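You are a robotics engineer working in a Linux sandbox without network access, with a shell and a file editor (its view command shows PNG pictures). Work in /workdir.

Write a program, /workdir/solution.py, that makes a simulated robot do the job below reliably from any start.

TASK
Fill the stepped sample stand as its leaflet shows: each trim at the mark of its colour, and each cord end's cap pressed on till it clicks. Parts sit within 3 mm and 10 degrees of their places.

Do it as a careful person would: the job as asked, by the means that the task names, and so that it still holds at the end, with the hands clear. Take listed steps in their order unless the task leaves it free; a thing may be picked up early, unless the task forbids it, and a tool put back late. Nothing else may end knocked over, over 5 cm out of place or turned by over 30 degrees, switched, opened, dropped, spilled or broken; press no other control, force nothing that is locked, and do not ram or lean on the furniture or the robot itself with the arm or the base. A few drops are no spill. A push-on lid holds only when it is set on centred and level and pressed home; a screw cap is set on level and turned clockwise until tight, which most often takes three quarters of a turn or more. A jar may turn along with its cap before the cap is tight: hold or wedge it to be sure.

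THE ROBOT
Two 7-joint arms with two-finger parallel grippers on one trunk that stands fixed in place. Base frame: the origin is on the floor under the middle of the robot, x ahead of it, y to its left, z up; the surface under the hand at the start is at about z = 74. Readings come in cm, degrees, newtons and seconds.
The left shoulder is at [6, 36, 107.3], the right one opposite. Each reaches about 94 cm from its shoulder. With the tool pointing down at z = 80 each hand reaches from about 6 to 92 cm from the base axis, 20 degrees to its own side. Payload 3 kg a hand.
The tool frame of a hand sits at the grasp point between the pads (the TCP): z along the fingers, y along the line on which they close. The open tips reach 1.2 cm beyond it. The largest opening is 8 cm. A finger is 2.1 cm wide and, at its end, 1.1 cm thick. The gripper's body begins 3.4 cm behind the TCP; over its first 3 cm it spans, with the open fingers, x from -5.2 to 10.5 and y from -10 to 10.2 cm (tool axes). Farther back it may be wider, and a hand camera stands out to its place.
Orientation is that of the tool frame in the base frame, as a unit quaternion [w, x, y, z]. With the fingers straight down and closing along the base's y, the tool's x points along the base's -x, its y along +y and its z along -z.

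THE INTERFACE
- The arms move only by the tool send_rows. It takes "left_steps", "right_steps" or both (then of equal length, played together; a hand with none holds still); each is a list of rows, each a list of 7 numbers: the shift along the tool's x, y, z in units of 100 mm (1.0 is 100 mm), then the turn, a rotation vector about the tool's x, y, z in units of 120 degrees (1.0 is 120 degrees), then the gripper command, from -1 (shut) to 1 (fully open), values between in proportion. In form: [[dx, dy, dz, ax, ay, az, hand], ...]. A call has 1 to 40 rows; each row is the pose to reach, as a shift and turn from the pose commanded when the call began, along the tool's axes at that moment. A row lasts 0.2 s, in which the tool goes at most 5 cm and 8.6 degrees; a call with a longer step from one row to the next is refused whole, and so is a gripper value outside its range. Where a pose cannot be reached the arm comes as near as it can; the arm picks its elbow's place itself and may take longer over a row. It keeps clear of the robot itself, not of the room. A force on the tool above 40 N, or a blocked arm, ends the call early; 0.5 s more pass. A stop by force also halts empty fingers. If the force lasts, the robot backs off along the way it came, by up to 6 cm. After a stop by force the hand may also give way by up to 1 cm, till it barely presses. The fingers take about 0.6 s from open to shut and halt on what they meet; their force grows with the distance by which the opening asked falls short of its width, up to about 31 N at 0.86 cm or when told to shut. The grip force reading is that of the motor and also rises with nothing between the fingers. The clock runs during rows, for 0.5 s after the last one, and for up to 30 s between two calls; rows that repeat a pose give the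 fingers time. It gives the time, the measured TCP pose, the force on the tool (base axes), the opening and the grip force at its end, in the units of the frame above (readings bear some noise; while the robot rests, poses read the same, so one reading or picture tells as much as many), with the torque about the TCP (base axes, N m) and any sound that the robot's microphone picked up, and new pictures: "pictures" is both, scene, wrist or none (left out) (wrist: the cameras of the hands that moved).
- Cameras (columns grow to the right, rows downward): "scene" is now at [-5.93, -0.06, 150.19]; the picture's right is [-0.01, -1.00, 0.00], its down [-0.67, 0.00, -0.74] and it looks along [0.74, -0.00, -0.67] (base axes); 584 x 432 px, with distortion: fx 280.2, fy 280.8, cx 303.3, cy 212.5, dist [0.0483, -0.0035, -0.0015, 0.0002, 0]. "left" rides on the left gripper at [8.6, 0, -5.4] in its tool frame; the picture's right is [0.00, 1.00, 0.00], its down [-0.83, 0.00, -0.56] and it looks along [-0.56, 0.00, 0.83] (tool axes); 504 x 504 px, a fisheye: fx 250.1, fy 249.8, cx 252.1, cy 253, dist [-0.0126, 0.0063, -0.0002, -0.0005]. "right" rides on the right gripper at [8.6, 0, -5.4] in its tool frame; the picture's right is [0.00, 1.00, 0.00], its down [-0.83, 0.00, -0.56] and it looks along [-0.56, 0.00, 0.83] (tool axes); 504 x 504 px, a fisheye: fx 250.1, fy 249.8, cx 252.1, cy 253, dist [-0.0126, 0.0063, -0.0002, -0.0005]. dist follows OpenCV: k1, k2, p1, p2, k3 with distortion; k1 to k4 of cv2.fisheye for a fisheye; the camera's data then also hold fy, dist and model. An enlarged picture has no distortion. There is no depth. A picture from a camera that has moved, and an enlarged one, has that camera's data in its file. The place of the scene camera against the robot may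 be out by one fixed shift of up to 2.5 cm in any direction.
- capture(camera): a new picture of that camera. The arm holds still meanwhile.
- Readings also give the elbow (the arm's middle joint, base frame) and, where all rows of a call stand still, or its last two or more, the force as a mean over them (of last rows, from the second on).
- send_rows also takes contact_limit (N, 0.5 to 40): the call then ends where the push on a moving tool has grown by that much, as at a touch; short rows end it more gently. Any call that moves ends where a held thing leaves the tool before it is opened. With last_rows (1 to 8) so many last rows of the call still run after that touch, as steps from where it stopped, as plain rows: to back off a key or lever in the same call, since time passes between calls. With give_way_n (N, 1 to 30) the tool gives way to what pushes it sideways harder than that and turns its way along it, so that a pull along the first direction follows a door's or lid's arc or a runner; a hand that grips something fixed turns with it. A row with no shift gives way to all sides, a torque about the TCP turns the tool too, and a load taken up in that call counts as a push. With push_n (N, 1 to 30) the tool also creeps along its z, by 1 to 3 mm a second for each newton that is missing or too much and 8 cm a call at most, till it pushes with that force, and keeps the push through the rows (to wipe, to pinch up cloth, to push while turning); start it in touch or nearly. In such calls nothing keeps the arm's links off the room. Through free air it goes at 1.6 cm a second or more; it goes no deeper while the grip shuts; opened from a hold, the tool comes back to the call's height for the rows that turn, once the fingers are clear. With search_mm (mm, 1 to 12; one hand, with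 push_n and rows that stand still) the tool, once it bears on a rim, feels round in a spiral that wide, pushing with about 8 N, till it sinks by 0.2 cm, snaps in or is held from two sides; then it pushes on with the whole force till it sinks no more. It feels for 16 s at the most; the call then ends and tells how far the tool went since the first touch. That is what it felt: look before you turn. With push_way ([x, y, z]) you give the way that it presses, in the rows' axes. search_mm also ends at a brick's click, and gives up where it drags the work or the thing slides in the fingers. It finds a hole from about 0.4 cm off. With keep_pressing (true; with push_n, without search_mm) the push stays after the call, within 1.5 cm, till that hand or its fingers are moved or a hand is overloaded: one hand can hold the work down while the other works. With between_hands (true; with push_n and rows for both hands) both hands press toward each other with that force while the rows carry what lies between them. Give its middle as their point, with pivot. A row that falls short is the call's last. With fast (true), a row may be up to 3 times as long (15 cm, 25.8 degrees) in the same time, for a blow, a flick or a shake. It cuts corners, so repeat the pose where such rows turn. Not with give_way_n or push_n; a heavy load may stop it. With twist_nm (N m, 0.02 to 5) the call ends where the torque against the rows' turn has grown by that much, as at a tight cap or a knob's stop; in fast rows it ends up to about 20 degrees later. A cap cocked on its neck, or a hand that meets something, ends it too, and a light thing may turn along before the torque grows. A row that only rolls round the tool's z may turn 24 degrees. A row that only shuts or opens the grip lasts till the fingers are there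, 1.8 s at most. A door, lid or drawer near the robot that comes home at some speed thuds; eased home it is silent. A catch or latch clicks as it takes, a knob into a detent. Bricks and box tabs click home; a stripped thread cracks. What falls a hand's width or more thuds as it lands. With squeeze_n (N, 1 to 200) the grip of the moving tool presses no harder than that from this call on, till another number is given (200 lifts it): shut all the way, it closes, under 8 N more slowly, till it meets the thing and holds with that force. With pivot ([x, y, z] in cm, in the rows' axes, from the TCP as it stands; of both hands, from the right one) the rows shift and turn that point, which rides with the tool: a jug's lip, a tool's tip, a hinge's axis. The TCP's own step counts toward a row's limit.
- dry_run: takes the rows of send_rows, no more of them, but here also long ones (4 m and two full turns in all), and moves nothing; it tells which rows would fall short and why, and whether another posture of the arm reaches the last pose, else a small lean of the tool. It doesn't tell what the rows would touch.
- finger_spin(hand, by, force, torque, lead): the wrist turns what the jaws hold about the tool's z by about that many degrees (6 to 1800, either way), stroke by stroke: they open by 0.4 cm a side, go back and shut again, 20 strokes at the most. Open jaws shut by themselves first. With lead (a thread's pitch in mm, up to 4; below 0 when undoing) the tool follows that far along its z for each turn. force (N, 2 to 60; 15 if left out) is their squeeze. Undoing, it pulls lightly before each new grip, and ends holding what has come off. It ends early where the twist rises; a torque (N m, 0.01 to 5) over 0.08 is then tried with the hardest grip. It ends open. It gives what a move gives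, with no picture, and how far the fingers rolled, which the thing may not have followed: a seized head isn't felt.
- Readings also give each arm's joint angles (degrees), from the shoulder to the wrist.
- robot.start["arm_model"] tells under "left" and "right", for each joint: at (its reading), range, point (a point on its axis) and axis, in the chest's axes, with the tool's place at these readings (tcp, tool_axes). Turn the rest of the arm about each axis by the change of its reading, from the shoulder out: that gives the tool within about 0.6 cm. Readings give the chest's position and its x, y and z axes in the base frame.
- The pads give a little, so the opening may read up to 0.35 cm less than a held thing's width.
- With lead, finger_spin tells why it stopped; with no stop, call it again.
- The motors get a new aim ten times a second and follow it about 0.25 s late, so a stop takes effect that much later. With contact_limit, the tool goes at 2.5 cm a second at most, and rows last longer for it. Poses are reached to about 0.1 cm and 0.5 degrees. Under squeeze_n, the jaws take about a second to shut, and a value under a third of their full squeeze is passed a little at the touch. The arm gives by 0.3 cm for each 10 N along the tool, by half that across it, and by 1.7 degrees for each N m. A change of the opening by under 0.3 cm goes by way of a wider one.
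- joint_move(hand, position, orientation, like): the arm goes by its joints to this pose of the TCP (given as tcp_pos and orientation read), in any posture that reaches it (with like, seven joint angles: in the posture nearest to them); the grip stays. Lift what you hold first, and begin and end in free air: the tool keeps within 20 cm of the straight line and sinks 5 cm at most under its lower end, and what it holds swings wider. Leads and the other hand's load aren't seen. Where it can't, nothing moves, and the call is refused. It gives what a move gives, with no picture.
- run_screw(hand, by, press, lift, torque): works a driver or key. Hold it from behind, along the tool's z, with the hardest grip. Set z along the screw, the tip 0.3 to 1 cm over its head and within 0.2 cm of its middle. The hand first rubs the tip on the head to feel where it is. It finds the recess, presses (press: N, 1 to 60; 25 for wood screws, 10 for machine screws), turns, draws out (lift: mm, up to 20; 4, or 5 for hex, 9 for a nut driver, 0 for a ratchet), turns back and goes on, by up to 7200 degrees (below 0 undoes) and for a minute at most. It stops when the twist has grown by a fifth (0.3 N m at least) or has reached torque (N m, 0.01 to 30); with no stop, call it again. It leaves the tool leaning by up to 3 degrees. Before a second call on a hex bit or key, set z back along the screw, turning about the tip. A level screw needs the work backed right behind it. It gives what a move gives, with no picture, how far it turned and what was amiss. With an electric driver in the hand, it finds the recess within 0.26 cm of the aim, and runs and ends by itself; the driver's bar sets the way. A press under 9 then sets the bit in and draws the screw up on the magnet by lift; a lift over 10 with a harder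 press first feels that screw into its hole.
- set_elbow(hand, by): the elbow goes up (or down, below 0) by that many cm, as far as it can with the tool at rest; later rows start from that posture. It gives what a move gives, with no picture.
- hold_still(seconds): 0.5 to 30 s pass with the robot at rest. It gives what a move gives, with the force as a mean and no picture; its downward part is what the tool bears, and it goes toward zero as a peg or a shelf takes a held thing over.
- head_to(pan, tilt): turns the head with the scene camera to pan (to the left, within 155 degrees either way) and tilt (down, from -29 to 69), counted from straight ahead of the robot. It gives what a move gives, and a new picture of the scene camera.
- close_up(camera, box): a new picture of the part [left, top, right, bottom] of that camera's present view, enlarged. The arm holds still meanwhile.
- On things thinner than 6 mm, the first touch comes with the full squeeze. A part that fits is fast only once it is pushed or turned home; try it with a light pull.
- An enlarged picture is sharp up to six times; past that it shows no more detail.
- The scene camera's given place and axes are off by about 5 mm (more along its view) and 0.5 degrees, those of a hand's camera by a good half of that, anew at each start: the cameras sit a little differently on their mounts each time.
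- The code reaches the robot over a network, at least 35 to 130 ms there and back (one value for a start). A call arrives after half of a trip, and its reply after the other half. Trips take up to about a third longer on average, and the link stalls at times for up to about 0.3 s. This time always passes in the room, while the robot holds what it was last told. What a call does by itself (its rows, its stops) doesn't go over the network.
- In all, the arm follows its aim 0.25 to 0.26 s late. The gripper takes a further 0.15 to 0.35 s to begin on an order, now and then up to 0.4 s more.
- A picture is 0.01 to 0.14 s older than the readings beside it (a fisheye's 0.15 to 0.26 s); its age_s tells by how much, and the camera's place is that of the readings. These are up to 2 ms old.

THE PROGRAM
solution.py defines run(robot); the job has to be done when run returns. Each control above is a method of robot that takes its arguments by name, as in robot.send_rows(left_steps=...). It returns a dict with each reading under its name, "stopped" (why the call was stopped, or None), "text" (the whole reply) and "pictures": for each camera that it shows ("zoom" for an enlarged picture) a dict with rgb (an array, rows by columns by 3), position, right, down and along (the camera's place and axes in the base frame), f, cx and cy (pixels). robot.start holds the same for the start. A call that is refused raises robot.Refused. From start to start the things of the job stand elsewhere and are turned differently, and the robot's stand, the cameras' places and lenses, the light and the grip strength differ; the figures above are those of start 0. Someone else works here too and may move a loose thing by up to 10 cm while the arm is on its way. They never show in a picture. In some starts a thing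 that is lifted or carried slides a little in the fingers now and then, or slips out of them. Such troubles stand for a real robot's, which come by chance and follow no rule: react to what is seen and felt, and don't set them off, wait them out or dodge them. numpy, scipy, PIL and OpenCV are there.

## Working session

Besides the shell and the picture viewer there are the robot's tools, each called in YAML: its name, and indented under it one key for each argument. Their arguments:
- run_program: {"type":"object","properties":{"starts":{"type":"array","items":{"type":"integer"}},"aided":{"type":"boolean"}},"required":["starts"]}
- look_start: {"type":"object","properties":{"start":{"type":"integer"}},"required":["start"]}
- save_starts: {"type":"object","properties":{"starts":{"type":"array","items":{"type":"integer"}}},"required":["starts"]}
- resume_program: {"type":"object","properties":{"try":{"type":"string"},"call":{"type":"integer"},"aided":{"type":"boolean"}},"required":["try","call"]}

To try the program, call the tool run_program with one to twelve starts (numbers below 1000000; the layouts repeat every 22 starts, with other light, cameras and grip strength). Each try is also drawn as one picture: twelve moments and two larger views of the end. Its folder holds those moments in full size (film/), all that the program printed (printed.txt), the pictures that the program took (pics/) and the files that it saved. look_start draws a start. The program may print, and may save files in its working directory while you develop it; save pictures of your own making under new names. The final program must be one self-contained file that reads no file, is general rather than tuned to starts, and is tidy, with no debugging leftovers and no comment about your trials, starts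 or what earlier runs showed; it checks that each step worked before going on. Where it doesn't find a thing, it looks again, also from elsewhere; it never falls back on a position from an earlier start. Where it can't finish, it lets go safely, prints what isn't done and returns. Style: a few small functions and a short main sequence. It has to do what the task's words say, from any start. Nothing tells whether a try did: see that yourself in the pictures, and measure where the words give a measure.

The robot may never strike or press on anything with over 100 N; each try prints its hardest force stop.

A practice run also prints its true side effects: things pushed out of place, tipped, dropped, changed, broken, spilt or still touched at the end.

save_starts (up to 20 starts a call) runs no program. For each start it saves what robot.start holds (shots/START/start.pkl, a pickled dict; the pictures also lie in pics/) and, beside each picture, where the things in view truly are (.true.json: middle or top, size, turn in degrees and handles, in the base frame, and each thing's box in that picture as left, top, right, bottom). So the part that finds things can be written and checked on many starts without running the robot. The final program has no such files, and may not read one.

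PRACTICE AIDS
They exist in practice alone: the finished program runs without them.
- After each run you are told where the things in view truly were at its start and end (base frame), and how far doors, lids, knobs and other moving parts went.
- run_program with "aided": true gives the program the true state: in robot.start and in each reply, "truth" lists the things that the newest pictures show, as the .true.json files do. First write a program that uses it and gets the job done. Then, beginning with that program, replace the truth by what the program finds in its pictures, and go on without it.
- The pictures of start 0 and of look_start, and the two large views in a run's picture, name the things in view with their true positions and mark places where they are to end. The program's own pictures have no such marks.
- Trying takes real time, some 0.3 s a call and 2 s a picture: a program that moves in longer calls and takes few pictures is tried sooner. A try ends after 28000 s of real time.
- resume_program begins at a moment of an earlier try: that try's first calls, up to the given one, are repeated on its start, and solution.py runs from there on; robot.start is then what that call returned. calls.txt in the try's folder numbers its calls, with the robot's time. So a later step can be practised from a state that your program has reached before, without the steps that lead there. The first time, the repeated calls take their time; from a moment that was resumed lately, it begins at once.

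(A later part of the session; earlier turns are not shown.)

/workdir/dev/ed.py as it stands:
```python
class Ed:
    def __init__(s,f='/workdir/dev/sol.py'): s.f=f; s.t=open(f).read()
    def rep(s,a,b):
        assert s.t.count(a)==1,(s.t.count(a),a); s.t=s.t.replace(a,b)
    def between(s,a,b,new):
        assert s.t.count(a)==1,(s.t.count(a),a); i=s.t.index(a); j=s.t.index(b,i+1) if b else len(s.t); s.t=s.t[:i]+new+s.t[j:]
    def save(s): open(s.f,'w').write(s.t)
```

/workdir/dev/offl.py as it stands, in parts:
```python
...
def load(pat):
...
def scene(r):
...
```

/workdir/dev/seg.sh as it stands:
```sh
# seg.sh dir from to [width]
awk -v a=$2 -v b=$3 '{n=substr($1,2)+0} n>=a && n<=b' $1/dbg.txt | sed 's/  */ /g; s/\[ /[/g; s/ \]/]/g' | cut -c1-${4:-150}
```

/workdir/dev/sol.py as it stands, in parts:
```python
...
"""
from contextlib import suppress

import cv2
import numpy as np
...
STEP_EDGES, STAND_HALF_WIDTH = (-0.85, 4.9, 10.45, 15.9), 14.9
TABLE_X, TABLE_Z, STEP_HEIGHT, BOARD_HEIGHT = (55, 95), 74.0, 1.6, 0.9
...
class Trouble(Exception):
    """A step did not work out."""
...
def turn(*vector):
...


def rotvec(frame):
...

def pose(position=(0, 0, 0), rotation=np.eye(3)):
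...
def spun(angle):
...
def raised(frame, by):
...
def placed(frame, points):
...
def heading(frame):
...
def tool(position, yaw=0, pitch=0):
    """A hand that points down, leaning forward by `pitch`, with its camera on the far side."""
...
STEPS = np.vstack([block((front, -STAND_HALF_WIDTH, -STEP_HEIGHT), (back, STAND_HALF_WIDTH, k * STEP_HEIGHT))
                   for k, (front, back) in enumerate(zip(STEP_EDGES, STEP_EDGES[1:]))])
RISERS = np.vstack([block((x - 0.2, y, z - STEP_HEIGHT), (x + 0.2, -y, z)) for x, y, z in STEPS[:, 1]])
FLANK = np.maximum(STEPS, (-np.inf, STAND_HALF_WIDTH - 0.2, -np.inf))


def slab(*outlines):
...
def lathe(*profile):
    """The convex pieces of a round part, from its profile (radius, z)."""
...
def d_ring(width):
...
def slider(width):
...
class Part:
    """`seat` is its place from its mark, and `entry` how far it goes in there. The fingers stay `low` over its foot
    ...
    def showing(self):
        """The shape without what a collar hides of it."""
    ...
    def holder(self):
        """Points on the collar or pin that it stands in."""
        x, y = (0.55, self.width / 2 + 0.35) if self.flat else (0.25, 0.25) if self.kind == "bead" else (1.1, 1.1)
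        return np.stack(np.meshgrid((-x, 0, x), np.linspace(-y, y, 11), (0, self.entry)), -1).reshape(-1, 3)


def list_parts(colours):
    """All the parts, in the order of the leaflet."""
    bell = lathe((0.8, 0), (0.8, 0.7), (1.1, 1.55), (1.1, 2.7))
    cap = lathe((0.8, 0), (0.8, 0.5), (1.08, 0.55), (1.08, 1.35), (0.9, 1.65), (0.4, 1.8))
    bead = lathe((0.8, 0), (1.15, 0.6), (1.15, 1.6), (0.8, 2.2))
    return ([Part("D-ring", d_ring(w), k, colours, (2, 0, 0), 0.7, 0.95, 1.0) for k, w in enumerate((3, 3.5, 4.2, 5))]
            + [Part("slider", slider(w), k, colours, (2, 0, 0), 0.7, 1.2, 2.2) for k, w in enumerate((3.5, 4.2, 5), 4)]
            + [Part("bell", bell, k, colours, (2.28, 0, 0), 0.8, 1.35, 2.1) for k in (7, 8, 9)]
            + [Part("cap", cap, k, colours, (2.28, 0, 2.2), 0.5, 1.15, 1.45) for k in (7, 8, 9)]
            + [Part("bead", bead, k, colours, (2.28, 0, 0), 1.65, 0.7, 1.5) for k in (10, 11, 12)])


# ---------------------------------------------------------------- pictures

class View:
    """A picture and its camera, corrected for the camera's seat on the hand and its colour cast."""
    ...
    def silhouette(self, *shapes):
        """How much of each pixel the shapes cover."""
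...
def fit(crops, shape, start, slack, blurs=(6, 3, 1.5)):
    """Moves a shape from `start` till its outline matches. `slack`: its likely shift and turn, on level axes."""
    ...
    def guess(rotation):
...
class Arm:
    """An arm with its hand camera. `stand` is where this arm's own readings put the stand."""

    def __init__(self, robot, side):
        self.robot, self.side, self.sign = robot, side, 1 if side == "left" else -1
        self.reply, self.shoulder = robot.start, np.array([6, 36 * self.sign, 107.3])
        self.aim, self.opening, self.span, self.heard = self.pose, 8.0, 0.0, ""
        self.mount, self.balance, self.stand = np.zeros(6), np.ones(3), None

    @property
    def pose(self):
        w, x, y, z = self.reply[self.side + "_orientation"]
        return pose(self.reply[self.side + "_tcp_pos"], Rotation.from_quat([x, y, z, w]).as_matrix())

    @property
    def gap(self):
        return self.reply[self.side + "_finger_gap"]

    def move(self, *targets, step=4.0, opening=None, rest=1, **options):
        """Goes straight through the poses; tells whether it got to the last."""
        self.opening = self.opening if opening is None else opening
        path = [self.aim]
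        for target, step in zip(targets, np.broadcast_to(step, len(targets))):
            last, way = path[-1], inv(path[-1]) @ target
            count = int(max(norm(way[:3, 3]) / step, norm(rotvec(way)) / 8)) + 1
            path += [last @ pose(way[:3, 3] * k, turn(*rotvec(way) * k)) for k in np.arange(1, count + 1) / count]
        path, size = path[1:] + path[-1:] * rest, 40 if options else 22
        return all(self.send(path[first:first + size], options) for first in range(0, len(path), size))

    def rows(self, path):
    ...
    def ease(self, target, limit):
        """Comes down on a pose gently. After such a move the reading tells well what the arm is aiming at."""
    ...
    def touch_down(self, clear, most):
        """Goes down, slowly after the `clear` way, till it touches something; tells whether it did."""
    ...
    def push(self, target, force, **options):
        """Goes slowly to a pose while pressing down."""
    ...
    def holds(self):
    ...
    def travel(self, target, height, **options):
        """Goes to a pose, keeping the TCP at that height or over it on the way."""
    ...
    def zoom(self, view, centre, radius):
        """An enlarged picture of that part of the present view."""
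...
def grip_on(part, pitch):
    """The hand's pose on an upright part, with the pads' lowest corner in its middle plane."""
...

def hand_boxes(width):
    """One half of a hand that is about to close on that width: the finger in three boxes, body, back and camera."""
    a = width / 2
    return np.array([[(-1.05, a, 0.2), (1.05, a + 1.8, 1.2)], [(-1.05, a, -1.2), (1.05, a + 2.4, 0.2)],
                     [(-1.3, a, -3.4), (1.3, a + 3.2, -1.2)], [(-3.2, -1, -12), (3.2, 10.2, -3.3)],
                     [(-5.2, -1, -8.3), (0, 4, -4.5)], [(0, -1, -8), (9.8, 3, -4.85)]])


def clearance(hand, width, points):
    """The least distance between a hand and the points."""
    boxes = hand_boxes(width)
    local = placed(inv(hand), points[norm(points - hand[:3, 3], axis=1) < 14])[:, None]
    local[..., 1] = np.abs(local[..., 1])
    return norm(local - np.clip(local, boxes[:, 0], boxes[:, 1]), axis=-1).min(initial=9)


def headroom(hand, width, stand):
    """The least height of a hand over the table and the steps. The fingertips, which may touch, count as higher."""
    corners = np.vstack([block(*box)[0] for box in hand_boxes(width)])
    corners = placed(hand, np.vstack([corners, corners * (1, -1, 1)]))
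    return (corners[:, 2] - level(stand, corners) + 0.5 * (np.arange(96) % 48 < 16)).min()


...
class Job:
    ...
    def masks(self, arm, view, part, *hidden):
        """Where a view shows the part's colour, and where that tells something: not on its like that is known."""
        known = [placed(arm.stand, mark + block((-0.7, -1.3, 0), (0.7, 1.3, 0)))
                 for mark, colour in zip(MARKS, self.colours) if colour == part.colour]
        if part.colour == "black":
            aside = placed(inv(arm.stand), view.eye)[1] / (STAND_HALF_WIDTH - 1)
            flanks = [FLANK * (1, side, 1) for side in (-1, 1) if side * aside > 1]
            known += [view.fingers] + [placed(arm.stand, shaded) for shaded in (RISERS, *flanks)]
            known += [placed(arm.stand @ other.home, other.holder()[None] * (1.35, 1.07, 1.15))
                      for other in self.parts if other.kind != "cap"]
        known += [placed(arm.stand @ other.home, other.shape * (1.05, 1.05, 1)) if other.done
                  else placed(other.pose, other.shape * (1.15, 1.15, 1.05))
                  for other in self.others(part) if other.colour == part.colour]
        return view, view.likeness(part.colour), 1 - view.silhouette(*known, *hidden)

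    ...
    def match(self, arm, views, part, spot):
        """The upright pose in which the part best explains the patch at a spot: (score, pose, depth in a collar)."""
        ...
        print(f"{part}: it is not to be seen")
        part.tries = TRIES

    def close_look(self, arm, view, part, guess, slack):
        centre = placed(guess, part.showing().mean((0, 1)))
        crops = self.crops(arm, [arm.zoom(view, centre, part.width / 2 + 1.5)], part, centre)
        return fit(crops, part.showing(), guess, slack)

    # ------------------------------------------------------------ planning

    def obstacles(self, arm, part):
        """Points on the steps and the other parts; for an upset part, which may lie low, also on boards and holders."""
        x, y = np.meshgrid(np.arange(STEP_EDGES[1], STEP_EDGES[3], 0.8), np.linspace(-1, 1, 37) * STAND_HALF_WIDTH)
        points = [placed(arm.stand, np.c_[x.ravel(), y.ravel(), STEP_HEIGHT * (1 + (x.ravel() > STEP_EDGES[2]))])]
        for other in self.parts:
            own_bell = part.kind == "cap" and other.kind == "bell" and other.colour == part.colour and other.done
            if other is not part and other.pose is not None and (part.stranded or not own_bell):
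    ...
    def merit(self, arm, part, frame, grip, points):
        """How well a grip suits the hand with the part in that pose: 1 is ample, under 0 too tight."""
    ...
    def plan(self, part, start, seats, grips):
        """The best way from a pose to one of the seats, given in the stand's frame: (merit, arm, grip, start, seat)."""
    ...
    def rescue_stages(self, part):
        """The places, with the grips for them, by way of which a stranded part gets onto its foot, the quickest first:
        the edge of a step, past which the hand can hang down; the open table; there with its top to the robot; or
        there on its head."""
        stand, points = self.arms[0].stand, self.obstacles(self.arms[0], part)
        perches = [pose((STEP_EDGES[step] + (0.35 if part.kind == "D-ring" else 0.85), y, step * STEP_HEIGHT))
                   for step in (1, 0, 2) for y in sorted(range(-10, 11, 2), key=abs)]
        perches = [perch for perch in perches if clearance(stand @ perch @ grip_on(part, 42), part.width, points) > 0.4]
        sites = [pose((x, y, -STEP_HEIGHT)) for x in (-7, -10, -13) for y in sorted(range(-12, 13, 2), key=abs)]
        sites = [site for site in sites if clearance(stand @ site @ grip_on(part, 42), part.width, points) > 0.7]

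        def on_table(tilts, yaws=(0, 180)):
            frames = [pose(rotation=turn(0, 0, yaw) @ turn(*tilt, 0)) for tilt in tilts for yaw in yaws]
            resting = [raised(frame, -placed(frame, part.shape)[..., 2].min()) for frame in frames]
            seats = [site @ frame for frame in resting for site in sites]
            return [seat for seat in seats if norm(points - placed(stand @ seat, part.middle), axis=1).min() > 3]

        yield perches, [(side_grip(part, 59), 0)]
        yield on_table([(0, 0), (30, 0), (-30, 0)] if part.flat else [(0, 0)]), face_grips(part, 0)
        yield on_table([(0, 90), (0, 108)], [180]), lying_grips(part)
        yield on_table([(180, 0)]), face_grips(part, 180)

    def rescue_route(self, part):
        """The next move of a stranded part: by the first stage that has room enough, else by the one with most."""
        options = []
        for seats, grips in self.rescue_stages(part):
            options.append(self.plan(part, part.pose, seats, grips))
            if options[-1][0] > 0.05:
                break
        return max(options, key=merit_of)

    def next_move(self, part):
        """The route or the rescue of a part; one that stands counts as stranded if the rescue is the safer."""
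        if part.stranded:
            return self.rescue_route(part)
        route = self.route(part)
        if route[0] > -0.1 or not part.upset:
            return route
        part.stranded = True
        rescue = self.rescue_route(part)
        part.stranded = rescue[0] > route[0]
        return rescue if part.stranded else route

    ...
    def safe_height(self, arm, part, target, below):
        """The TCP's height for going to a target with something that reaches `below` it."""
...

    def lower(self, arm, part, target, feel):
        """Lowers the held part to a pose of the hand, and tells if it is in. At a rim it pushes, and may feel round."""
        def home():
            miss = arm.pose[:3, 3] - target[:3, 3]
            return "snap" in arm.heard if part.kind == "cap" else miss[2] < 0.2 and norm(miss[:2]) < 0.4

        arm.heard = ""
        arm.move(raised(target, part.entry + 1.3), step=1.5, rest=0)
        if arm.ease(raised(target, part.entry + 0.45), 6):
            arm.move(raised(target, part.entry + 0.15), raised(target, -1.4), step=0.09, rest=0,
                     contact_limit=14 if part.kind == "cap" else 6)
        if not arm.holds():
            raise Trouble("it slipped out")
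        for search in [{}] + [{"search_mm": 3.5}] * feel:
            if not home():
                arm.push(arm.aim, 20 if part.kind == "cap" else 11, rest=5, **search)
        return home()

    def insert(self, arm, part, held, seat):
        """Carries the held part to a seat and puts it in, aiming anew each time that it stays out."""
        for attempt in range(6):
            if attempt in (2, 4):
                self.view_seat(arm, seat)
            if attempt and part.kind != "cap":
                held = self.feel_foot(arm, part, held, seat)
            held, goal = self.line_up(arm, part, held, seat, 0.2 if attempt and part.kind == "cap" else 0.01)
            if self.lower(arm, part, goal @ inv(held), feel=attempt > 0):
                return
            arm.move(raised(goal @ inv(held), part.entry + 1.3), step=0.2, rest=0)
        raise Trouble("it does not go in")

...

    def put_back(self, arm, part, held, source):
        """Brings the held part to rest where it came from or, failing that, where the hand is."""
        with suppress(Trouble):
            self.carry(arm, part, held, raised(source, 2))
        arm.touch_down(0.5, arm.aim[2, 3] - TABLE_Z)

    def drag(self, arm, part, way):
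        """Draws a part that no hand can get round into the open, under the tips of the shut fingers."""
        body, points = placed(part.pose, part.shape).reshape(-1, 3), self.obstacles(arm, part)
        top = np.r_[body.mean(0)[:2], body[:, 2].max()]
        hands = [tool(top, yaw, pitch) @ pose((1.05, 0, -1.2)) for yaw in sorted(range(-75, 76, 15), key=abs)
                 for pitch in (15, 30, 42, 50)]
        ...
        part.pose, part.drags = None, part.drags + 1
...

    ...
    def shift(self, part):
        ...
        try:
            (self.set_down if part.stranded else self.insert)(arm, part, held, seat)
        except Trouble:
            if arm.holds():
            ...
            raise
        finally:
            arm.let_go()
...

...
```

```bash
cd /workdir && cat > dev/lowstat2.py <<'E'
import glob,re,sys,numpy as np,collections
A=lambda s:np.array(s.split(),float)
S=collections.defaultdict(list)
for f in sorted(sum((glob.glob(p+'/dbg.txt') for p in sys.argv[1:]),[])):
    cur=None; upset=set()
    for l in open(f):
        l=re.sub(r'\s+',' ',l)
        m=re.match(r'#\d+ (DROP|rescue) (\w+ [\w-]+)',l)
        if m: upset.add(m[2]); cur=None
        m=re.match(r'#\d+ route (\w+ [\w-]+) (\S+) (\w+) .*pitch (\d+).*from \[([^\]]*)\].* to \[([^\]]*)\]',l)
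        if m: cur=dict(p=m[1],side=m[3],pitch=int(m[4]),to=A(m[6]),F=None,first=True,f=f.split('/')[1]) if m[1] not in upset else None
        if not cur: continue
        m=re.match(r'#\d+ held .* sc (\S+) d \[([^\]]*)\] \[([^\]]*)\]',l)
        if m: cur['d']=A(m[2]); cur['r']=A(m[3]); cur['sc']=float(m[1])
        m=re.match(r'#\d+ pushed \d+ \[([^\]]*)\] F \[([^\]]*)\]',l)
        if m and cur['F'] is None: cur['F']=A(m[2]); cur['mv']=A(m[1])
        m=re.match(r'#\d+ LOWER \w+ [\w-]+ (\w+) \[([^\]]*)\] F \[([^\]]*)\]',l)
        if m and cur['first']:
            cur['first']=False
            code='.' if cur['F'] is None else ('o' if m[1]=='True' else 'X')+('-' if cur['F'][0]<-2.2 else '+' if cur['F'][0]>2.2 else '0')
            S[(round(cur['to'][0]),cur['p'],cur['side'])].append((code,cur['d'][0],cur['r'][1],A(m[2])[0],cur['f']))
for k,v in sorted(S.items(),reverse=True):
    if 'cap' in k[1] or 'bead' in k[1]: continue
    print('%2d %-14s %-5s'%k,dict(collections.Counter(x[0] for x in v)),' heldx direct %.2f other %.2f'%(np.mean([x[1] for x in v if x[0]=='.'] or [0]),np.mean([x[1] for x in v if x[0]!='.'] or [0])),'dx dir %.2f'%np.mean([x[3] for x in v if x[0]=='.'] or [0]))
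by=collections.defaultdict(list)
for k,v in S.items():
    if 'cap' in k[1] or 'bead' in k[1]: continue
    for x in v: by[x[4]].append(x[0][0])
print(' '.join(k[1:3]+'_'+k[9:]+':'+''.join(sorted(v)) for k,v in sorted(by.items())))
E
python3 dev/lowstat2.py 'runs/032_*' 'runs/035_*' 'runs/034_*' 'runs/033_*'
python3 - <<'E'
import glob,pickle,numpy as np,collections,sys
sys.path.insert(0,'/workdir/dev')
from sol import *
S=collections.defaultdict(list)
for f in sorted(glob.glob('/workdir/runs/02[3478]_*/rec.pkl')+glob.glob('/workdir/runs/031_*/rec.pkl')):
    try: R=pickle.load(open(f,'rb'))
    except Exception as e: continue
    for r in R:
        if r['tag']=='held' and r['truth'] and r['truth']['tilt']<6 and r['fit'][1]>0.6:
            c=placed(r['fit'][0],np.array([0,0,r['shape'][...,2].max()/2])); d=np.array(r['truth']['centre'])-c
            if norm(d)<0.6 and norm(r['local'][:2,3]-(75,1.8))<0.4: S[(r['index'],r['side'])].append((*d,*(np.array([75,1.8,75.6])-r['local'][:3,3])))
for k,v in sorted(S.items()):
    v=np.array(v)
    if len(v)>4 and k[0]<10: print(k,len(v),'true-fit',v[:,:3].mean(0).round(2),'stand true-seen',v[:,3:].mean(0).round(2),'rel x %.2f±%.2f'%((v[:,0]-v[:,3]).mean(),(v[:,0]-v[:,3]).std()))
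E
```

```text
14 red D-ring     left  {'.': 14, 'o-': 6, 'o0': 2, 'X-': 1}  heldx direct -0.03 other -0.02 dx dir -0.02
14 green D-ring   right {'.': 18, 'o-': 1, 'X+': 1, 'X-': 1, 'o0': 1}  heldx direct -0.08 other -0.19 dx dir -0.02
14 blue D-ring    right {'.': 11, 'o-': 10, 'o0': 1, 'X-': 7}  heldx direct -0.04 other -0.07 dx dir -0.03
14 black D-ring   left  {'.': 7, 'o-': 15, 'o0': 1, 'X0': 4, 'X-': 2}  heldx direct -0.09 other -0.13 dx dir -0.07
 8 yellow slider  left  {'o-': 6, '.': 11, 'X-': 6}  heldx direct -0.05 other -0.06 dx dir -0.04
 8 purple slider  left  {'.': 10, 'o-': 7, 'X-': 10, 'X0': 1}  heldx direct -0.06 other -0.07 dx dir -0.04
 8 orange slider  left  {'o-': 6, '.': 16, 'X-': 6, 'o0': 1}  heldx direct -0.08 other -0.12 dx dir -0.04
 8 green D-ring   left  {'o-': 5, '.': 5, 'o0': 2, 'X-': 3, 'X0': 1}  heldx direct -0.05 other -0.08 dx dir -0.04
 8 blue D-ring    left  {'o-': 5, '.': 21, 'o0': 2, 'X0': 1}  heldx direct -0.05 other -0.08 dx dir -0.04
 2 yellow bell    right {'.': 22, 'o-': 5, 'X-': 2, 'X0': 1}  heldx direct -0.03 other -0.07 dx dir -0.02
 2 yellow bell    left  {'.': 2}  heldx direct 0.00 other 0.00 dx dir -0.03
 2 red bell       right {'.': 23, 'o-': 5, 'X-': 3}  heldx direct -0.01 other -0.01 dx dir 0.01
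 2 blue bell      right {'.': 20, 'o-': 3, 'o0': 5, 'X-': 3}  heldx direct -0.05 other -0.05 dx dir -0.03
32_10:........oooo 32_11:.....oooooo 32_12:.......ooooo 32_13:.......ooooo 32_14:.......ooooo 32_15:.....Xooooo 33_16:...XXoo 33_17:....XXoo 33_18:....XXoo 33_3:.......o 33_4:......Xo 33_5:...XXXXo 33_6:.....XXo 33_7:.....XXo 33_8:........ 33_9:..XXoooo 34_16:..XXooo 34_17:.....Xoo 34_2:......Xo 34_3:....XXo 34_8:.....XXo 34_9:...Xooo 35_44:.....Xoooooo 35_45:.....XXXXXo 35_46:........XXX 35_47:....XXoooooo 35_48:........XXoo 35_49:.......XXooo 35_50:.......XXoo 35_51:....Xo 35_52:......XXoooo 35_53:.......XXooo 35_54:....Xo 35_55:....XXXoooo
(0, 'left') 24 true-fit [0.09 0.01 0.16] stand true-seen [0.01 0.04 0.06] rel x 0.08±0.08
(1, 'left') 30 true-fit [0.06 0.03 0.17] stand true-seen [0.01 0.01 0.04] rel x 0.05±0.08
(2, 'left') 22 true-fit [0.07 0.01 0.12] stand true-seen [0.03 0.01 0.05] rel x 0.04±0.08
(2, 'right') 29 true-fit [0.01 0.02 0.12] stand true-seen [0.02 0.01 0.17] rel x -0.01±0.06
(3, 'left') 22 true-fit [0.05 0.03 0.15] stand true-seen [0.   0.02 0.07] rel x 0.05±0.04
(3, 'right') 33 true-fit [0.01 0.03 0.14] stand true-seen [-0.01 -0.    0.16] rel x 0.02±0.07
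(4, 'left') 28 true-fit [0.03 0.03 0.09] stand true-seen [0.05 0.02 0.03] rel x -0.01±0.13
(5, 'left') 29 true-fit [0.06 0.04 0.12] stand true-seen [0.06 0.03 0.06] rel x 0.01±0.11
(6, 'left') 23 true-fit [0.05 0.02 0.11] stand true-seen [0.1  0.03 0.07] rel x -0.05±0.12
(6, 'right') 10 true-fit [0.   0.01 0.09] stand true-seen [0.07 0.04 0.15] rel x -0.07±0.09
(7, 'right') 27 true-fit [0.02 0.02 0.2 ] stand true-seen [0.05 0.03 0.11] rel x -0.03±0.10
(8, 'right') 25 true-fit [0.06 0.03 0.18] stand true-seen [0.04 0.04 0.13] rel x 0.02±0.10
(9, 'right') 28 true-fit [0.03 0.02 0.18] stand true-seen [0.04 0.04 0.14] rel x -0.01±0.10
```

```bash
cd /workdir && python3 - <<'E'
import glob,re,numpy as np,os
n=0
for f in sorted(glob.glob('runs/*/dbg.txt')):
    L=[re.sub(r'\s+',' ',l).replace('[ ','[').replace(' ]',']') for l in open(f)]
    cur=None;g=None
    calls={}
    try:
        for l in open(os.path.dirname(f)+'/calls.txt'):
            a=l.split(); 
            if a[0].isdigit(): calls[int(a[0])]=float(a[1])
    except: pass
    for i,l in enumerate(L):
        m=re.match(r'#\d+ (route|rescue) (\w+ [\w-]+) \S+ (\w+) .*pitch (\d+)',l)
        if m: cur=m
        m=re.match(r'#(\d+) grip (\S+) \[([^\]]*)\]',l)
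        if m and float(m[2])>0.3: g=m
        if ' stop ' in l and 'held thing left' in l and cur and not any('DROP' in x for x in L[max(i-3,0):i+4]):
            k=int(l.split()[0][1:])
            land=next((re.search(r'\[([^\]]*)\]( tilt \d+)?',x).group(0) for x in L[i:] if ' noted '+cur[2] in x),None)
            print(f[5:-8],cur[2],cur[3][0],'p',cur[4],re.search(r'row \d+',l)[0],'at',re.search(r'\] \[([^\]]*)\] F',l)[1],'thud' if 'thud' in l else '','->',land)
E
```

```text
016_start6 orange slider l p 24 row 8 at 82.16 14.06 85.48  -> None
017_start16 yellow cap r p 24 row 1 at 67.56 -18.9 78.64  -> None
023_start28 blue D-ring l p 32 row 12 at 83.48 2.61 85.17  -> [77.99 6.84 76.9] tilt 106
023_start28 blue D-ring l p 59 row 6 at 82.59 2.08 94.89  -> [87.93 1.39 79.56] tilt 78
024_start2 orange bead l p 40 row 8 at 71.49 0.74 83.22  -> [57.04 13.1 75.06] tilt 0
024_start5 red bell r p 34 row 5 at 77.41 14.16 79.91  -> [77.25 14. 76.86] tilt 0
024_start6 green D-ring r p 46 row 6 at 88.33 -8.14 82.79  -> None
024_start6 blue D-ring l p 28 row 8 at 82.77 14.95 85.74  -> [81.84 32.56 76.91] tilt 18
024_start6 blue D-ring l p 52 row 8 at 84.64 17.19 85.78  -> [84.93 23.94 75.51] tilt 93
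028_start3 purple slider l p 24 row 7 at 79.97 26.07 85.97  -> [77.88 38.5 76.37] tilt 10
028_start6 blue D-ring l p 59 row 9 at 84.3 1.76 88.92  -> [92.8 -13.09 74.29] tilt 90
028_start6 orange slider l p 24 row 9 at 83.79 10.58 85.43  -> [77.91 25.95 76.34] tilt 2
029_start23 blue D-ring r p 52 row 7 at 88.37 -0.71 83.19  -> [94.01 3.54 74.34] tilt 90
029_start27 blue bell r p 26 row 7 at 72.88 0.02 82.31  -> [65.42 -19.15 75.85] tilt 78
029_start30 red D-ring l p 36 row 11 at 87.37 9.32 85.06  -> [82.93 7.08 77.49] tilt 91
030_start2 purple bead r p 24 row 9 at 74.83 -10.4 80.75  -> [66.4 -4.91 74.98] tilt 0
032_start13 purple bead r p 24 row 10 at 74.79 -10.58 80.49  -> [70.15 -4.57 74.91] tilt 0
032_start15 orange slider l p 24 row 10 at 80.69 10.69 81.91  -> [80.33 10.58 78.63] tilt 0
033_start16 red cap r p 42 row 7 at 69.1 -12.32 83.86  -> [66.8 -24.18 75.61] tilt 0Traceback (most recent call last):
  File "<stdin>", line 20, in <module>
TypeError: 'NoneType' object is not subscriptable
```

```bash
cd /workdir && sh dev/seg.sh runs/035_start45 180 235 150 | grep -v "stand \[\|anyway\|guard True\|unnoted\|survey" | head -24; cat > dev/vins.py <<'E'
import sys,pickle,cv2,numpy as np
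I=pickle.load(open(sys.argv[1]+'/ins.pkl','rb')); rows=[]
for k in map(int,sys.argv[2:]):
    ims=[cv2.resize(cv2.imdecode(v[0]['rgb'],1),(330,330)) for v in I[k]['views']]; rows.append(np.hstack(ims))
cv2.imwrite('/tmp/v.png',np.vstack(rows)[...,::-1])
E
rm -f /tmp/v.png; python3 dev/vins.py runs/035_start45 0 2
```

```text
#180 noted red D-ring 0.66 [79.16 5.98 77.2] tilt 55 az 19 hd -8 sunk 0.0 FALLEN
#186 noted blue D-ring 0.83 [83.16 28.3 76.39] tilt 0 az 0 hd -13 sunk 0.6 
#186 noted orange slider 0.77 [78.06 29.5 76.31] tilt 0 az 0 hd -12 sunk 0.6 
#186 rescue red D-ring -0.52 left span 2.8 pitch 90 cam -0 from [78.09 5.61 76.42] 109 to [-10. -12. -1.35] up 0.0 180 t 280.5
#186 WAYOUT red D-ring -1.46 left from [79.16 5.98 77.2] way [-2.17 1.25 0.] t 280.5
#186 no go left [76.87 37.32 91.25] [78.29 6.72 81.84] turn 106 [-61 61 68 105 -95 38 -127] 
#189 UNWIND left [78.29 6.72 81.84] 109 -> [72.04 6.68 95.] [18 31 6 97 -15 38 -39]
#193 look red D-ring sc 0.59 d [0.29 -0.26 0.06] [-13.8 -12.6 12.9] at [78.29 5.26 76.42] gap 3.54
#196 stop left row 2 (left hand): F limit [] [77.99 6.43 78.97] F [-0.7 0.5 0.7] gap 3.57
#198 shift TROUBLE the fingers did not get round it
#198 no go left [78.14 6.45 82.82] [74. 3. 91.5] turn 124 [42 54 -23 85 -27 21 4] 
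#201 UNWIND left [74. 3. 91.5] 0 -> [72.03 3.01 94.99] [22 33 5 93 -17 38 -140]
#207 noted green bead 0.91 [62.31 5.49 75.06] tilt 0 az 0 hd -0 sunk 0.0 
#207 noted orange bead 0.88 [64.98 12.18 75.06] tilt 0 az 0 hd -0 sunk 0.0 
#207 noted purple bead 0.93 [66.88 -4.56 75.06] tilt 0 az 0 hd -0 sunk 0.0 
#219 noted red D-ring 0.92 [79.17 5.87 76.84] tilt 115 az -120 hd -137 sunk 0.0 FALLEN
#225 noted blue D-ring 0.84 [83.15 28.34 76.39] tilt 0 az 0 hd -13 sunk 0.6 
#225 noted orange slider 0.78 [78.07 29.52 76.31] tilt 0 az 0 hd -12 sunk 0.6 
#225 rescue red D-ring -0.46 left span 2.8 pitch 90 cam +0 from [79.78 6.95 77.42] -30 to [-10. -12. -1.35] up 0.0 180 t 343.6
#225 WAYOUT red D-ring -1.00 left from [79.17 5.87 76.84] way [-4.83 1.29 0.] t 343.6
#229 look red D-ring sc 0.93 d [0.04 0.07 0.02] [0.2 -0.2 0.1] at [79.85 6.89 77.42] gap 3.56
#232 stop left row 7 (left hand): F limit [] [78.39 5.73 78.47] F [0.4 0. 0.2] gap 3.55
#234 shift TROUBLE the fingers did not get round it
```

View /tmp/v.png

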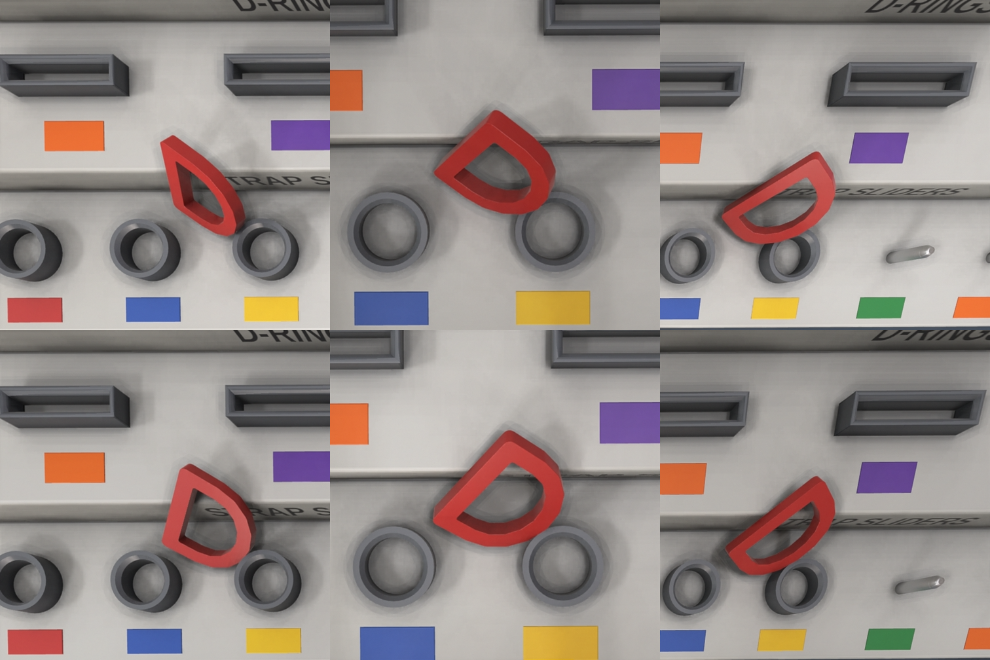

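```bash
cd /workdir && rm -f /tmp/v.png; python3 - <<'E'
import pickle,cv2,numpy as np,sys
sys.path.insert(0,'dev')
from sol import *
R=pickle.load(open('runs/035_start54/rec.pkl','rb')); ims=[]
for r in R:
    if r['n'] in (182,194,210,220):
        pic=dict(r['pic'],rgb=cv2.imdecode(r['pic']['rgb'],1)); v=View(pic,r['mount']); im=pic['rgb'].copy()
        cs=cv2.findContours(np.uint8(v.silhouette(placed(r['fit'][0],r['shape']))>.5),cv2.RETR_LIST,cv2.CHAIN_APPROX_NONE)[0]; cv2.drawContours(im,cs,-1,(255,255,0))
        ims.append(cv2.resize(im,(300,300)))
cv2.imwrite('/tmp/v.png',np.hstack(ims)[...,::-1])
E
grep -h "^#[0-9]* route" runs/035_*/dbg.txt runs/032_*/dbg.txt | awk '{print $5}' | sort -n | head -12 | tr '\n' ' '
```

```text
0.05 0.12 0.24 0.24 0.24 0.24 0.26 0.26 0.27 0.27 0.28 0.29 
```

View /tmp/v.png

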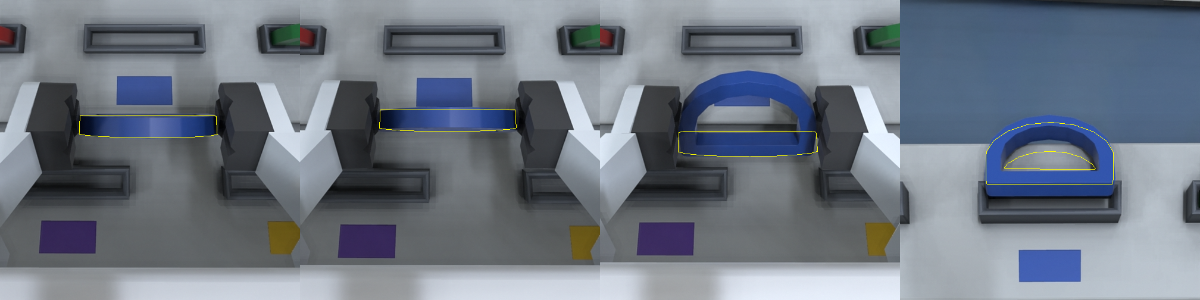

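```bash
cd /workdir && python3 - <<'E'
import glob,re,numpy as np,collections
S=collections.defaultdict(collections.Counter)
for f in sorted(glob.glob('runs/03[0-5]_*/dbg.txt')):
    if '033_start8' in f: continue
    cur=None
    for l in open(f):
        m=re.match(r'#\d+ +(rescue|route) (\w+ [\w-]+) (\S+)',l)
        if m:
            if cur is not None: S[cur]['ok']+=1
            cur=int(np.digitize(float(m[3]),[-0.25,-0.13,0.05,0.2,0.4,0.6])) if m[1]=='rescue' else None
        if 'DRAG' in l: cur=None
        if 'shift TROUBLE' in l and cur is not None: S[cur][l.split('TROUBLE')[1].strip()[:18]]+=1; cur=None
for k in sorted(S): print(['<-.25','<-.13','<.05','<.2','<.4','<.6','>.6'][k],dict(S[k]))
H=collections.defaultdict(list)
for f in sorted(glob.glob('runs/03[2-5]_*/dbg.txt')):
    for l in open(f):
        m=re.match(r'#\d+ +held (\w+) ([\w-]+) sc (\S+)',l)
        if m: H[m[2] if m[1]!='black' else 'black'].append(float(m[3]))
for k,v in H.items(): print(k,len(v),np.sort(v)[:9],np.median(v))
E
```

```text
<-.25 {'the fingers did no': 12, 'no hand can get at': 29, 'ok': 1, 'out of reach': 4}
<-.13 {'the fingers did no': 4, 'ok': 2}
<.05 {'it is no longer wh': 2}
<.2 {'ok': 8, 'out of reach': 3}
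<.4 {'ok': 9, 'out of reach': 4}
<.6 {'ok': 5, 'it is no longer wh': 1}
>.6 {'ok': 49, 'it is no longer wh': 3}
D-ring 172 [0.73 0.82 0.85 0.86 0.86 0.86 0.87 0.87 0.87] 0.92
black 45 [0.74 0.82 0.82 0.82 0.83 0.83 0.84 0.84 0.84] 0.89
slider 127 [0.68 0.8  0.82 0.83 0.84 0.89 0.9  0.9  0.91] 0.96
bell 105 [0.74 0.75 0.78 0.79 0.82 0.83 0.85 0.87 0.87] 0.93
cap 99 [0.83 0.87 0.88 0.88 0.89 0.89 0.89 0.89 0.89] 0.93
bead 133 [0.71 0.76 0.77 0.78 0.79 0.79 0.79 0.79 0.8 ] 0.91
```

```bash
cd /workdir && cat dev/vlook.py | head -30; cat dev/offl.py; grep -h -B3 "shift TROUBLE out of reach" runs/03[0-5]_*/dbg.txt | grep "no go" | cut -c1-60 | awk '{$1="";print}' | sort | uniq -c | sort -rn | head -5; grep -c "shift TROUBLE out of reach" runs/03[0-5]_*/dbg.txt | grep -v ":0"
```

```text
# vlook.py run:n ... : the zoom pictures of close looks with guess (green) and fit (magenta)
import sys,pickle; sys.path.insert(0,'/workdir/dev')
from sol import *
np.set_printoptions(precision=2,suppress=True)
T=[]
for a in sys.argv[1:]:
    run,n=a.split(':'); r=[r for r in pickle.load(open('/workdir/runs/%s/rec.pkl'%run,'rb')) if r['n']==int(n)][0]
    pic={**r['pic'],'rgb':cv2.imdecode(r['pic']['rgb'],1)}; v=View(pic,r['mount'],r['balance'])
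    im=np.uint8(np.clip(v.rgb,0,255)).copy()
    for F,c in ((r['guess'],(0,255,0)),(r['fit'][0],(255,0,255))):
        cv2.drawContours(im,cv2.findContours(np.uint8(v.silhouette(placed(F,r['shape']))>.5),cv2.RETR_LIST,cv2.CHAIN_APPROX_NONE)[0],-1,c)
    T.append(cv2.resize(im,(320,320))); print(a,r['side'],r['mount'],'%.2f'%r['fit'][1])
T+=[T[0]*0]*(-len(T)%4)
cv2.imwrite('/tmp/v.png',np.vstack([np.hstack(T[i:i+4]) for i in range(0,len(T),4)])[...,::-1])
import sys; sys.path.insert(0,'/workdir/dev')
import sol; from sol import *
import pickle,glob,types
np.set_printoptions(precision=2,suppress=True,linewidth=200)
def load(pat):
    for f in sorted(glob.glob(pat+'/rec.pkl')):
        for r in pickle.load(open(f,'rb')): r['run']=f.split('/')[-2]; yield r
def scene(r):
    job=Job.__new__(Job); job.colours=r['colours']; job.parts=list_parts(r['colours']); part=job.parts[r['index']]; part.sunk=r['sunk']
    for p,o in zip([p for p in job.parts if p is not part],r['others']): p.pose=o[2]
    arm=Arm.__new__(Arm); arm.side=r['side']; arm.mount=r['mount']; arm.balance=r['balance']; arm.stand=r['stand']
    q=Rotation.from_matrix(r['tool'][:3,:3]).as_quat(); arm.reply={arm.side+'_tcp_pos':r['tool'][:3,3],arm.side+'_orientation':[q[3],*q[:3]],arm.side+'_finger_gap':r['gap']}
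    view=arm.view({**r['pic'],'rgb':cv2.imdecode(r['pic']['rgb'],1)}); return job,arm,part,view
import json
def picture(f):
    d=json.load(open(f[:-4]+'.json')); d=dict(d.get('camera',d)); d['rgb']=cv2.imread(f)[...,::-1].copy(); return d
      1  no go right [72.02 -4.44 94.96] [94.28 -4.4 79.93]
      1  no go right [72.02 -4.4 94.96] [94.27 -4.4 79.92]
      1  no go right [72.01 -4.41 94.95] [94.27 -4.41 79.92]
      1  no go right [72. -4.48 94.98] [94.27 -4.4 79.92]
      1  no go left [70.53 -8.51 95.8 ] [ 84.28 -16.03 81.75
runs/033_start5/dbg.txt:5
runs/033_start7/dbg.txt:2
runs/035_start51/dbg.txt:4
```

```bash
cd /workdir/dev && cp sol.py sol_v9.py && python3 - <<'E'
from ed import Ed
e=Ed()
e.rep('from contextlib import suppress\n','from contextlib import suppress\nfrom itertools import product\n')
# seats
e.between('''    return ([Part("D-ring"''','''

# ---------------------------------------------------------------- pictures''','''    slot = (1.92, 0, 0)
    return ([Part("D-ring", d_ring(w), k, colours, slot, 0.7, 0.95, 1.0) for k, w in enumerate((3, 3.5, 4.2, 5))]
            + [Part("slider", slider(w), k, colours, slot, 0.7, 1.2, 2.2) for k, w in enumerate((3.5, 4.2, 5), 4)]
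            + [Part("bell", bell, k, colours, (2.23, 0, 0), 0.8, 1.35, 2.1) for k in (7, 8, 9)]
            + [Part("cap", cap, k, colours, (2.28, 0, 2.2), 0.5, 1.15, 1.45) for k in (7, 8, 9)]
            + [Part("bead", bead, k, colours, (2.28, 0, 0), 1.65, 0.7, 1.5) for k in (10, 11, 12)])
''')
# round holders
e.between('''        x, y = (0.55, self.width / 2 + 0.35) if self.flat''','''

def list_parts''','''        if self.flat:
            along = np.linspace(-1, 1, 11) * (self.width / 2 + 0.35)
            return np.array(list(product((-0.55, 0, 0.55), along, (0, self.entry))))
        radius = 0.25 if self.kind == "bead" else 1.1
        return lathe((radius, 0), (radius, self.entry / 2), (radius, self.entry)).reshape(-1, 3)
''')
e.rep('''other.holder()[None] * (1.35, 1.07, 1.15))''','''other.holder()[None] * (1.35, 1.07 if other.flat else 1.35, 1.15))''')
e.rep('''            known += [placed(arm.stand @ other.home, other.holder()[None] * (1.35, 1.07 if other.flat else 1.35, 1.15))
                      for other in self.parts if other.kind != "cap"]''','''            known += [placed(arm.stand @ other.home, other.holder()[None] * (1.35, 1.35 - 0.28 * other.flat, 1.15))
                      for other in self.parts if other.kind != "cap"]''')
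# signed clearance
e.between('''def clearance(hand, width, points):''','''def headroom(''','''def clearance(hand, width, points):
    """The least distance between a hand and the points; under 0 if they reach into it."""
    boxes = hand_boxes(width)
    local = placed(inv(hand), points[norm(points - hand[:3, 3], axis=1) < 14])[:, None]
    local[..., 1] = np.abs(local[..., 1])
    beyond = np.maximum(boxes[:, 0] - local, local - boxes[:, 1])
    return (norm(np.maximum(beyond, 0), axis=-1) + np.minimum(beyond.max(-1), 0)).min(initial=9)


''')
e.rep('''def hand_boxes(width):''','''def pinches(part):
    """The grips from above that just take in a part's two outermost points, however it lies, each with its cost."""
    for yaw, pitch, roll in product(range(-180, 180, 10), (0, 15, 30, 42, 52), (0, -15, 15)):
        hand = inv(part.pose) @ tool((0, 0, 0), yaw, pitch) @ pose(rotation=turn(roll, 0, 0))
        points = placed(inv(hand), part.shape.reshape(-1, 3))
        sides = [points[out > out.max() - 0.08] for out in (-points[:, 1], points[:, 1])]
        ends = np.array([side[side[:, 2].argmin()] for side in sides])
        (x, y, _), (across, span, deep) = ends.mean(0), np.ptp(ends, axis=0)
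        skew, room = np.hypot(across, deep) / span, 0.7 - across / 2
        if skew < 0.4 and room > 0:
            for more, depth in product((-room, 0, room), (0.3, 0.6)):
                yield hand @ pose((x + more, y, ends[:, 2].max() + depth - 1.2)), 0.5 + skew - depth / 2 + abs(more) / 10


def hand_boxes(width):''')
# rescue
e.between('''        sites = [pose((x, y, -STEP_HEIGHT)) for x in (-7, -10, -13)''','''        def on_table''','''        sites = [site for site in SITES if clearance(stand @ site @ grip_on(part, 42), part.width, points) > 0.7]

''')
e.rep('''FLANK = np.maximum(STEPS, (-np.inf, STAND_HALF_WIDTH - 0.2, -np.inf))
''','''FLANK = np.maximum(STEPS, (-np.inf, STAND_HALF_WIDTH - 0.2, -np.inf))
SITES = [pose((x, y, -STEP_HEIGHT)) for x in (-7, -10, -13) for y in sorted(range(-12, 13, 2), key=abs)]  # on the table
''')
e.between('''    def rescue_route(self, part):''','''    def next_move(''','''    def rescue_route(self, part):
        """The next move of a stranded part: by the first stage that has room enough, else by the one with most, or by
        a pinch, which leads to no seat but into the open."""
        options = []
        for seats, grips in self.rescue_stages(part):
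            options.append(self.plan(part, part.pose, seats, grips))
            if options[-1][0] > 0.05:
                return options[-1]
        for arm in self.arms:
            points = self.obstacles(arm, part)
            points = points[norm(points - part.pose[:3, 3], axis=1) < 16]
            options += [(self.merit(arm, part, part.pose, grip, points) - cost, arm, grip, part.pose, None)
                        for grip, cost in pinches(part)]
        return max(options, key=merit_of)

''')
e.between('''    def put_back(self, arm, part, held, source):''','''    def drag(''','''    def lay_down(self, arm, part):
        """Brings the held part to rest on the open table or, failing that, under where the hand is."""
        points = self.obstacles(arm, part)
        spot = max(((arm.stand @ site)[:3, 3] for site in SITES), key=lambda spot: norm(points - spot, axis=1).min())
        hand = pose(spot + (0, 0, 6)) @ spun(-heading(arm.aim @ spun(180))) @ pose(rotation=arm.aim[:3, :3])
        with suppress(Trouble):
            arm.travel(hand, self.safe_height(arm, part, hand, 5), rest=2)
        arm.touch_down(1, arm.aim[2, 3] - TABLE_Z)

''')
e.between('''        try:
            (self.set_down if part.stranded''','''        finally:''','''        try:
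            if seat is None:
                self.lay_down(arm, part)
            else:
                (self.set_down if part.stranded else self.insert)(arm, part, held, seat)
        except Trouble:
            if arm.gap > 0.2:
                self.lay_down(arm, part)
            raise
''')
# lower
e.between('''    def lower(self, arm, part, target, feel):''','''    def insert(''','''    def lower(self, arm, part, target, feel):
        """Lowers the held part to a pose of the hand, and tells if it is in. At a rim it pushes, goes the way that the
        rim's slope sends it, and may at last feel round."""
        def home():
            miss = arm.pose[:3, 3] - target[:3, 3]
            return "snap" in arm.heard if part.kind == "cap" else miss[2] < 0.2 and norm(miss[:2]) < 0.4

        arm.heard, force, nudge = "", 20 if part.kind == "cap" else 6, np.zeros(3)
        arm.move(raised(target, part.entry + 1.3), step=1.5, rest=0)
        if arm.ease(raised(target, part.entry + 0.45), 6):
            arm.move(raised(target, part.entry + 0.15), raised(target, -1.4), step=0.09, rest=0,
                     contact_limit=min(force, 14))
        if not arm.holds():
            raise Trouble("it slipped out")
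        if home():
            return True
        for _ in range(3):
            arm.push(pose(nudge) @ arm.aim, force, rest=5)
            nudge = arm.force * (1, 1, 0) * 0.12 / max(norm(arm.force[:2]), 2)
            if home():
                break
        if feel and not home():
            arm.push(arm.aim, max(force, 8), rest=5, search_mm=3)
        arm.push(arm.aim, 1, rest=4)
        return home()

''')
e.rep('feel=attempt > 0)','feel=attempt > 1)')
e.rep('''    def move(self, *targets''','''    @property
    def force(self):
        return np.array(self.reply[self.side + "_ft_force"])

    def move(self, *targets''')
# turned in the fingers
e.between('''    def close_look(self, arm, view, part, guess, slack):''','''    # ------------------------------------------------------------ planning''','''    def close_look(self, arm, view, part, guess, slack):
        """A part's pose from an enlarged picture, and how well that matches. A flat one may have swung in the fingers."""
        centre = placed(guess, part.showing().mean((0, 1)))
        crops = self.crops(arm, [arm.zoom(view, centre, part.width / 2 + 1.5)], part, centre)
        frame, score = fit(crops, part.showing(), guess, slack)
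        if part.flat and arm.holds() and score < 0.85:
            pivot = pose((0, 0, part.low))
            swung = [guess @ pivot @ pose(rotation=turn(0, lean, 0)) @ inv(pivot) for lean in (-45, -25, 25, 45)]
            if max(fit(crops, part.shape, start, slack)[1] for start in swung) > max(score + 0.05, 0.75):
                raise Trouble("it has swung in the fingers")
        return frame, score

''')
e.save()
E
python3 - <<'E'
from offl import *
import time
n=0
for r in load('/workdir/runs/03[2-5]_*'):
    if r['tag']=='held' and r['kind'] in('D-ring','slider') and r['fit'][1]<0.855:
        job,arm,part,view=scene(r); guess=r['guess']; centre=placed(guess,part.showing().mean((0,1)))
        crops=job.crops(arm,[view],part,centre); s0=fit(crops,part.shape,guess,r['slack'])[1]; pv=pose((0,0,part.low)); t=time.time()
        F=[fit(crops,part.shape,guess@pv@pose(rotation=turn(0,l,0))@inv(pv),r['slack']) for l in(-45,-25,25,45)]
        print(r['run'],r['n'],part,'%.2f %.2f'%(r['fit'][1],s0),' '.join('%.2f(%.0f)'%(f[1],rotvec(inv(guess)@f[0])[1]) for f in F),'%.1fs'%(time.time()-t))
E
```

```text
032_start12 254 yellow slider 0.68 0.68 0.25(-68) 0.70(2) 0.63(11) 0.65(12) 0.5s
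032_start14 65 black D-ring 0.84 0.84 0.82(-4) 0.84(-2) 0.84(2) 0.75(57) 0.3s
033_start4 335 red D-ring 0.85 0.85 0.38(-35) 0.76(-19) 0.39(15) 0.36(44) 0.4s
033_start5 281 black D-ring 0.82 0.82 0.43(-45) 0.54(-24) 0.57(24) 0.45(45) 0.3s
033_start5 329 black D-ring 0.84 0.84 0.53(-45) 0.67(-24) 0.66(25) 0.50(45) 0.4s
033_start7 126 black D-ring 0.83 0.83 0.81(-4) 0.82(-2) 0.82(2) 0.74(59) 0.3s
033_start7 138 black D-ring 0.85 0.85 0.83(-4) 0.85(-2) 0.85(1) 0.75(59) 0.3s
033_start7 259 red D-ring 0.82 0.82 0.38(-35) 0.73(-19) 0.37(21) 0.36(44) 0.4s
033_start8 290 black D-ring 0.84 0.84 0.32(-39) 0.70(-20) 0.43(18) 0.34(44) 0.4s
033_start9 65 black D-ring 0.82 0.82 0.79(-3) 0.80(-1) 0.82(2) 0.73(53) 0.3s
034_start17 183 black D-ring 0.74 0.74 0.68(-3) 0.75(0) 0.75(14) 0.74(16) 0.4s
034_start8 497 purple slider 0.80 0.80 0.34(-34) 0.65(-17) 0.42(13) 0.19(42) 0.4s
034_start9 65 black D-ring 0.85 0.85 0.84(-3) 0.85(-1) 0.85(2) 0.76(55) 0.3s
034_start9 77 black D-ring 0.82 0.82 0.80(-1) 0.81(1) 0.82(4) 0.74(52) 0.3s
035_start45 549 purple slider 0.83 0.83 0.84(1) 0.84(2) 0.83(4) 0.75(63) 0.4s
035_start45 561 purple slider 0.84 0.84 0.85(-2) 0.84(-1) 0.83(1) 0.77(59) 0.4s
035_start45 577 purple slider 0.82 0.82 0.81(-7) 0.83(-3) 0.82(-1) 0.75(60) 0.4s
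035_start48 77 black D-ring 0.85 0.85 0.79(-4) 0.84(-1) 0.85(2) 0.75(59) 0.3s
035_start53 83 black D-ring 0.84 0.84 0.82(-3) 0.84(-1) 0.85(2) 0.77(53) 0.3s
035_start54 113 black D-ring 0.83 0.83 0.81(-2) 0.82(-0) 0.83(3) 0.76(53) 0.3s
035_start54 210 blue D-ring 0.73 0.73 0.66(-33) 0.67(-30) 0.90(42) 0.92(44) 0.4s
```

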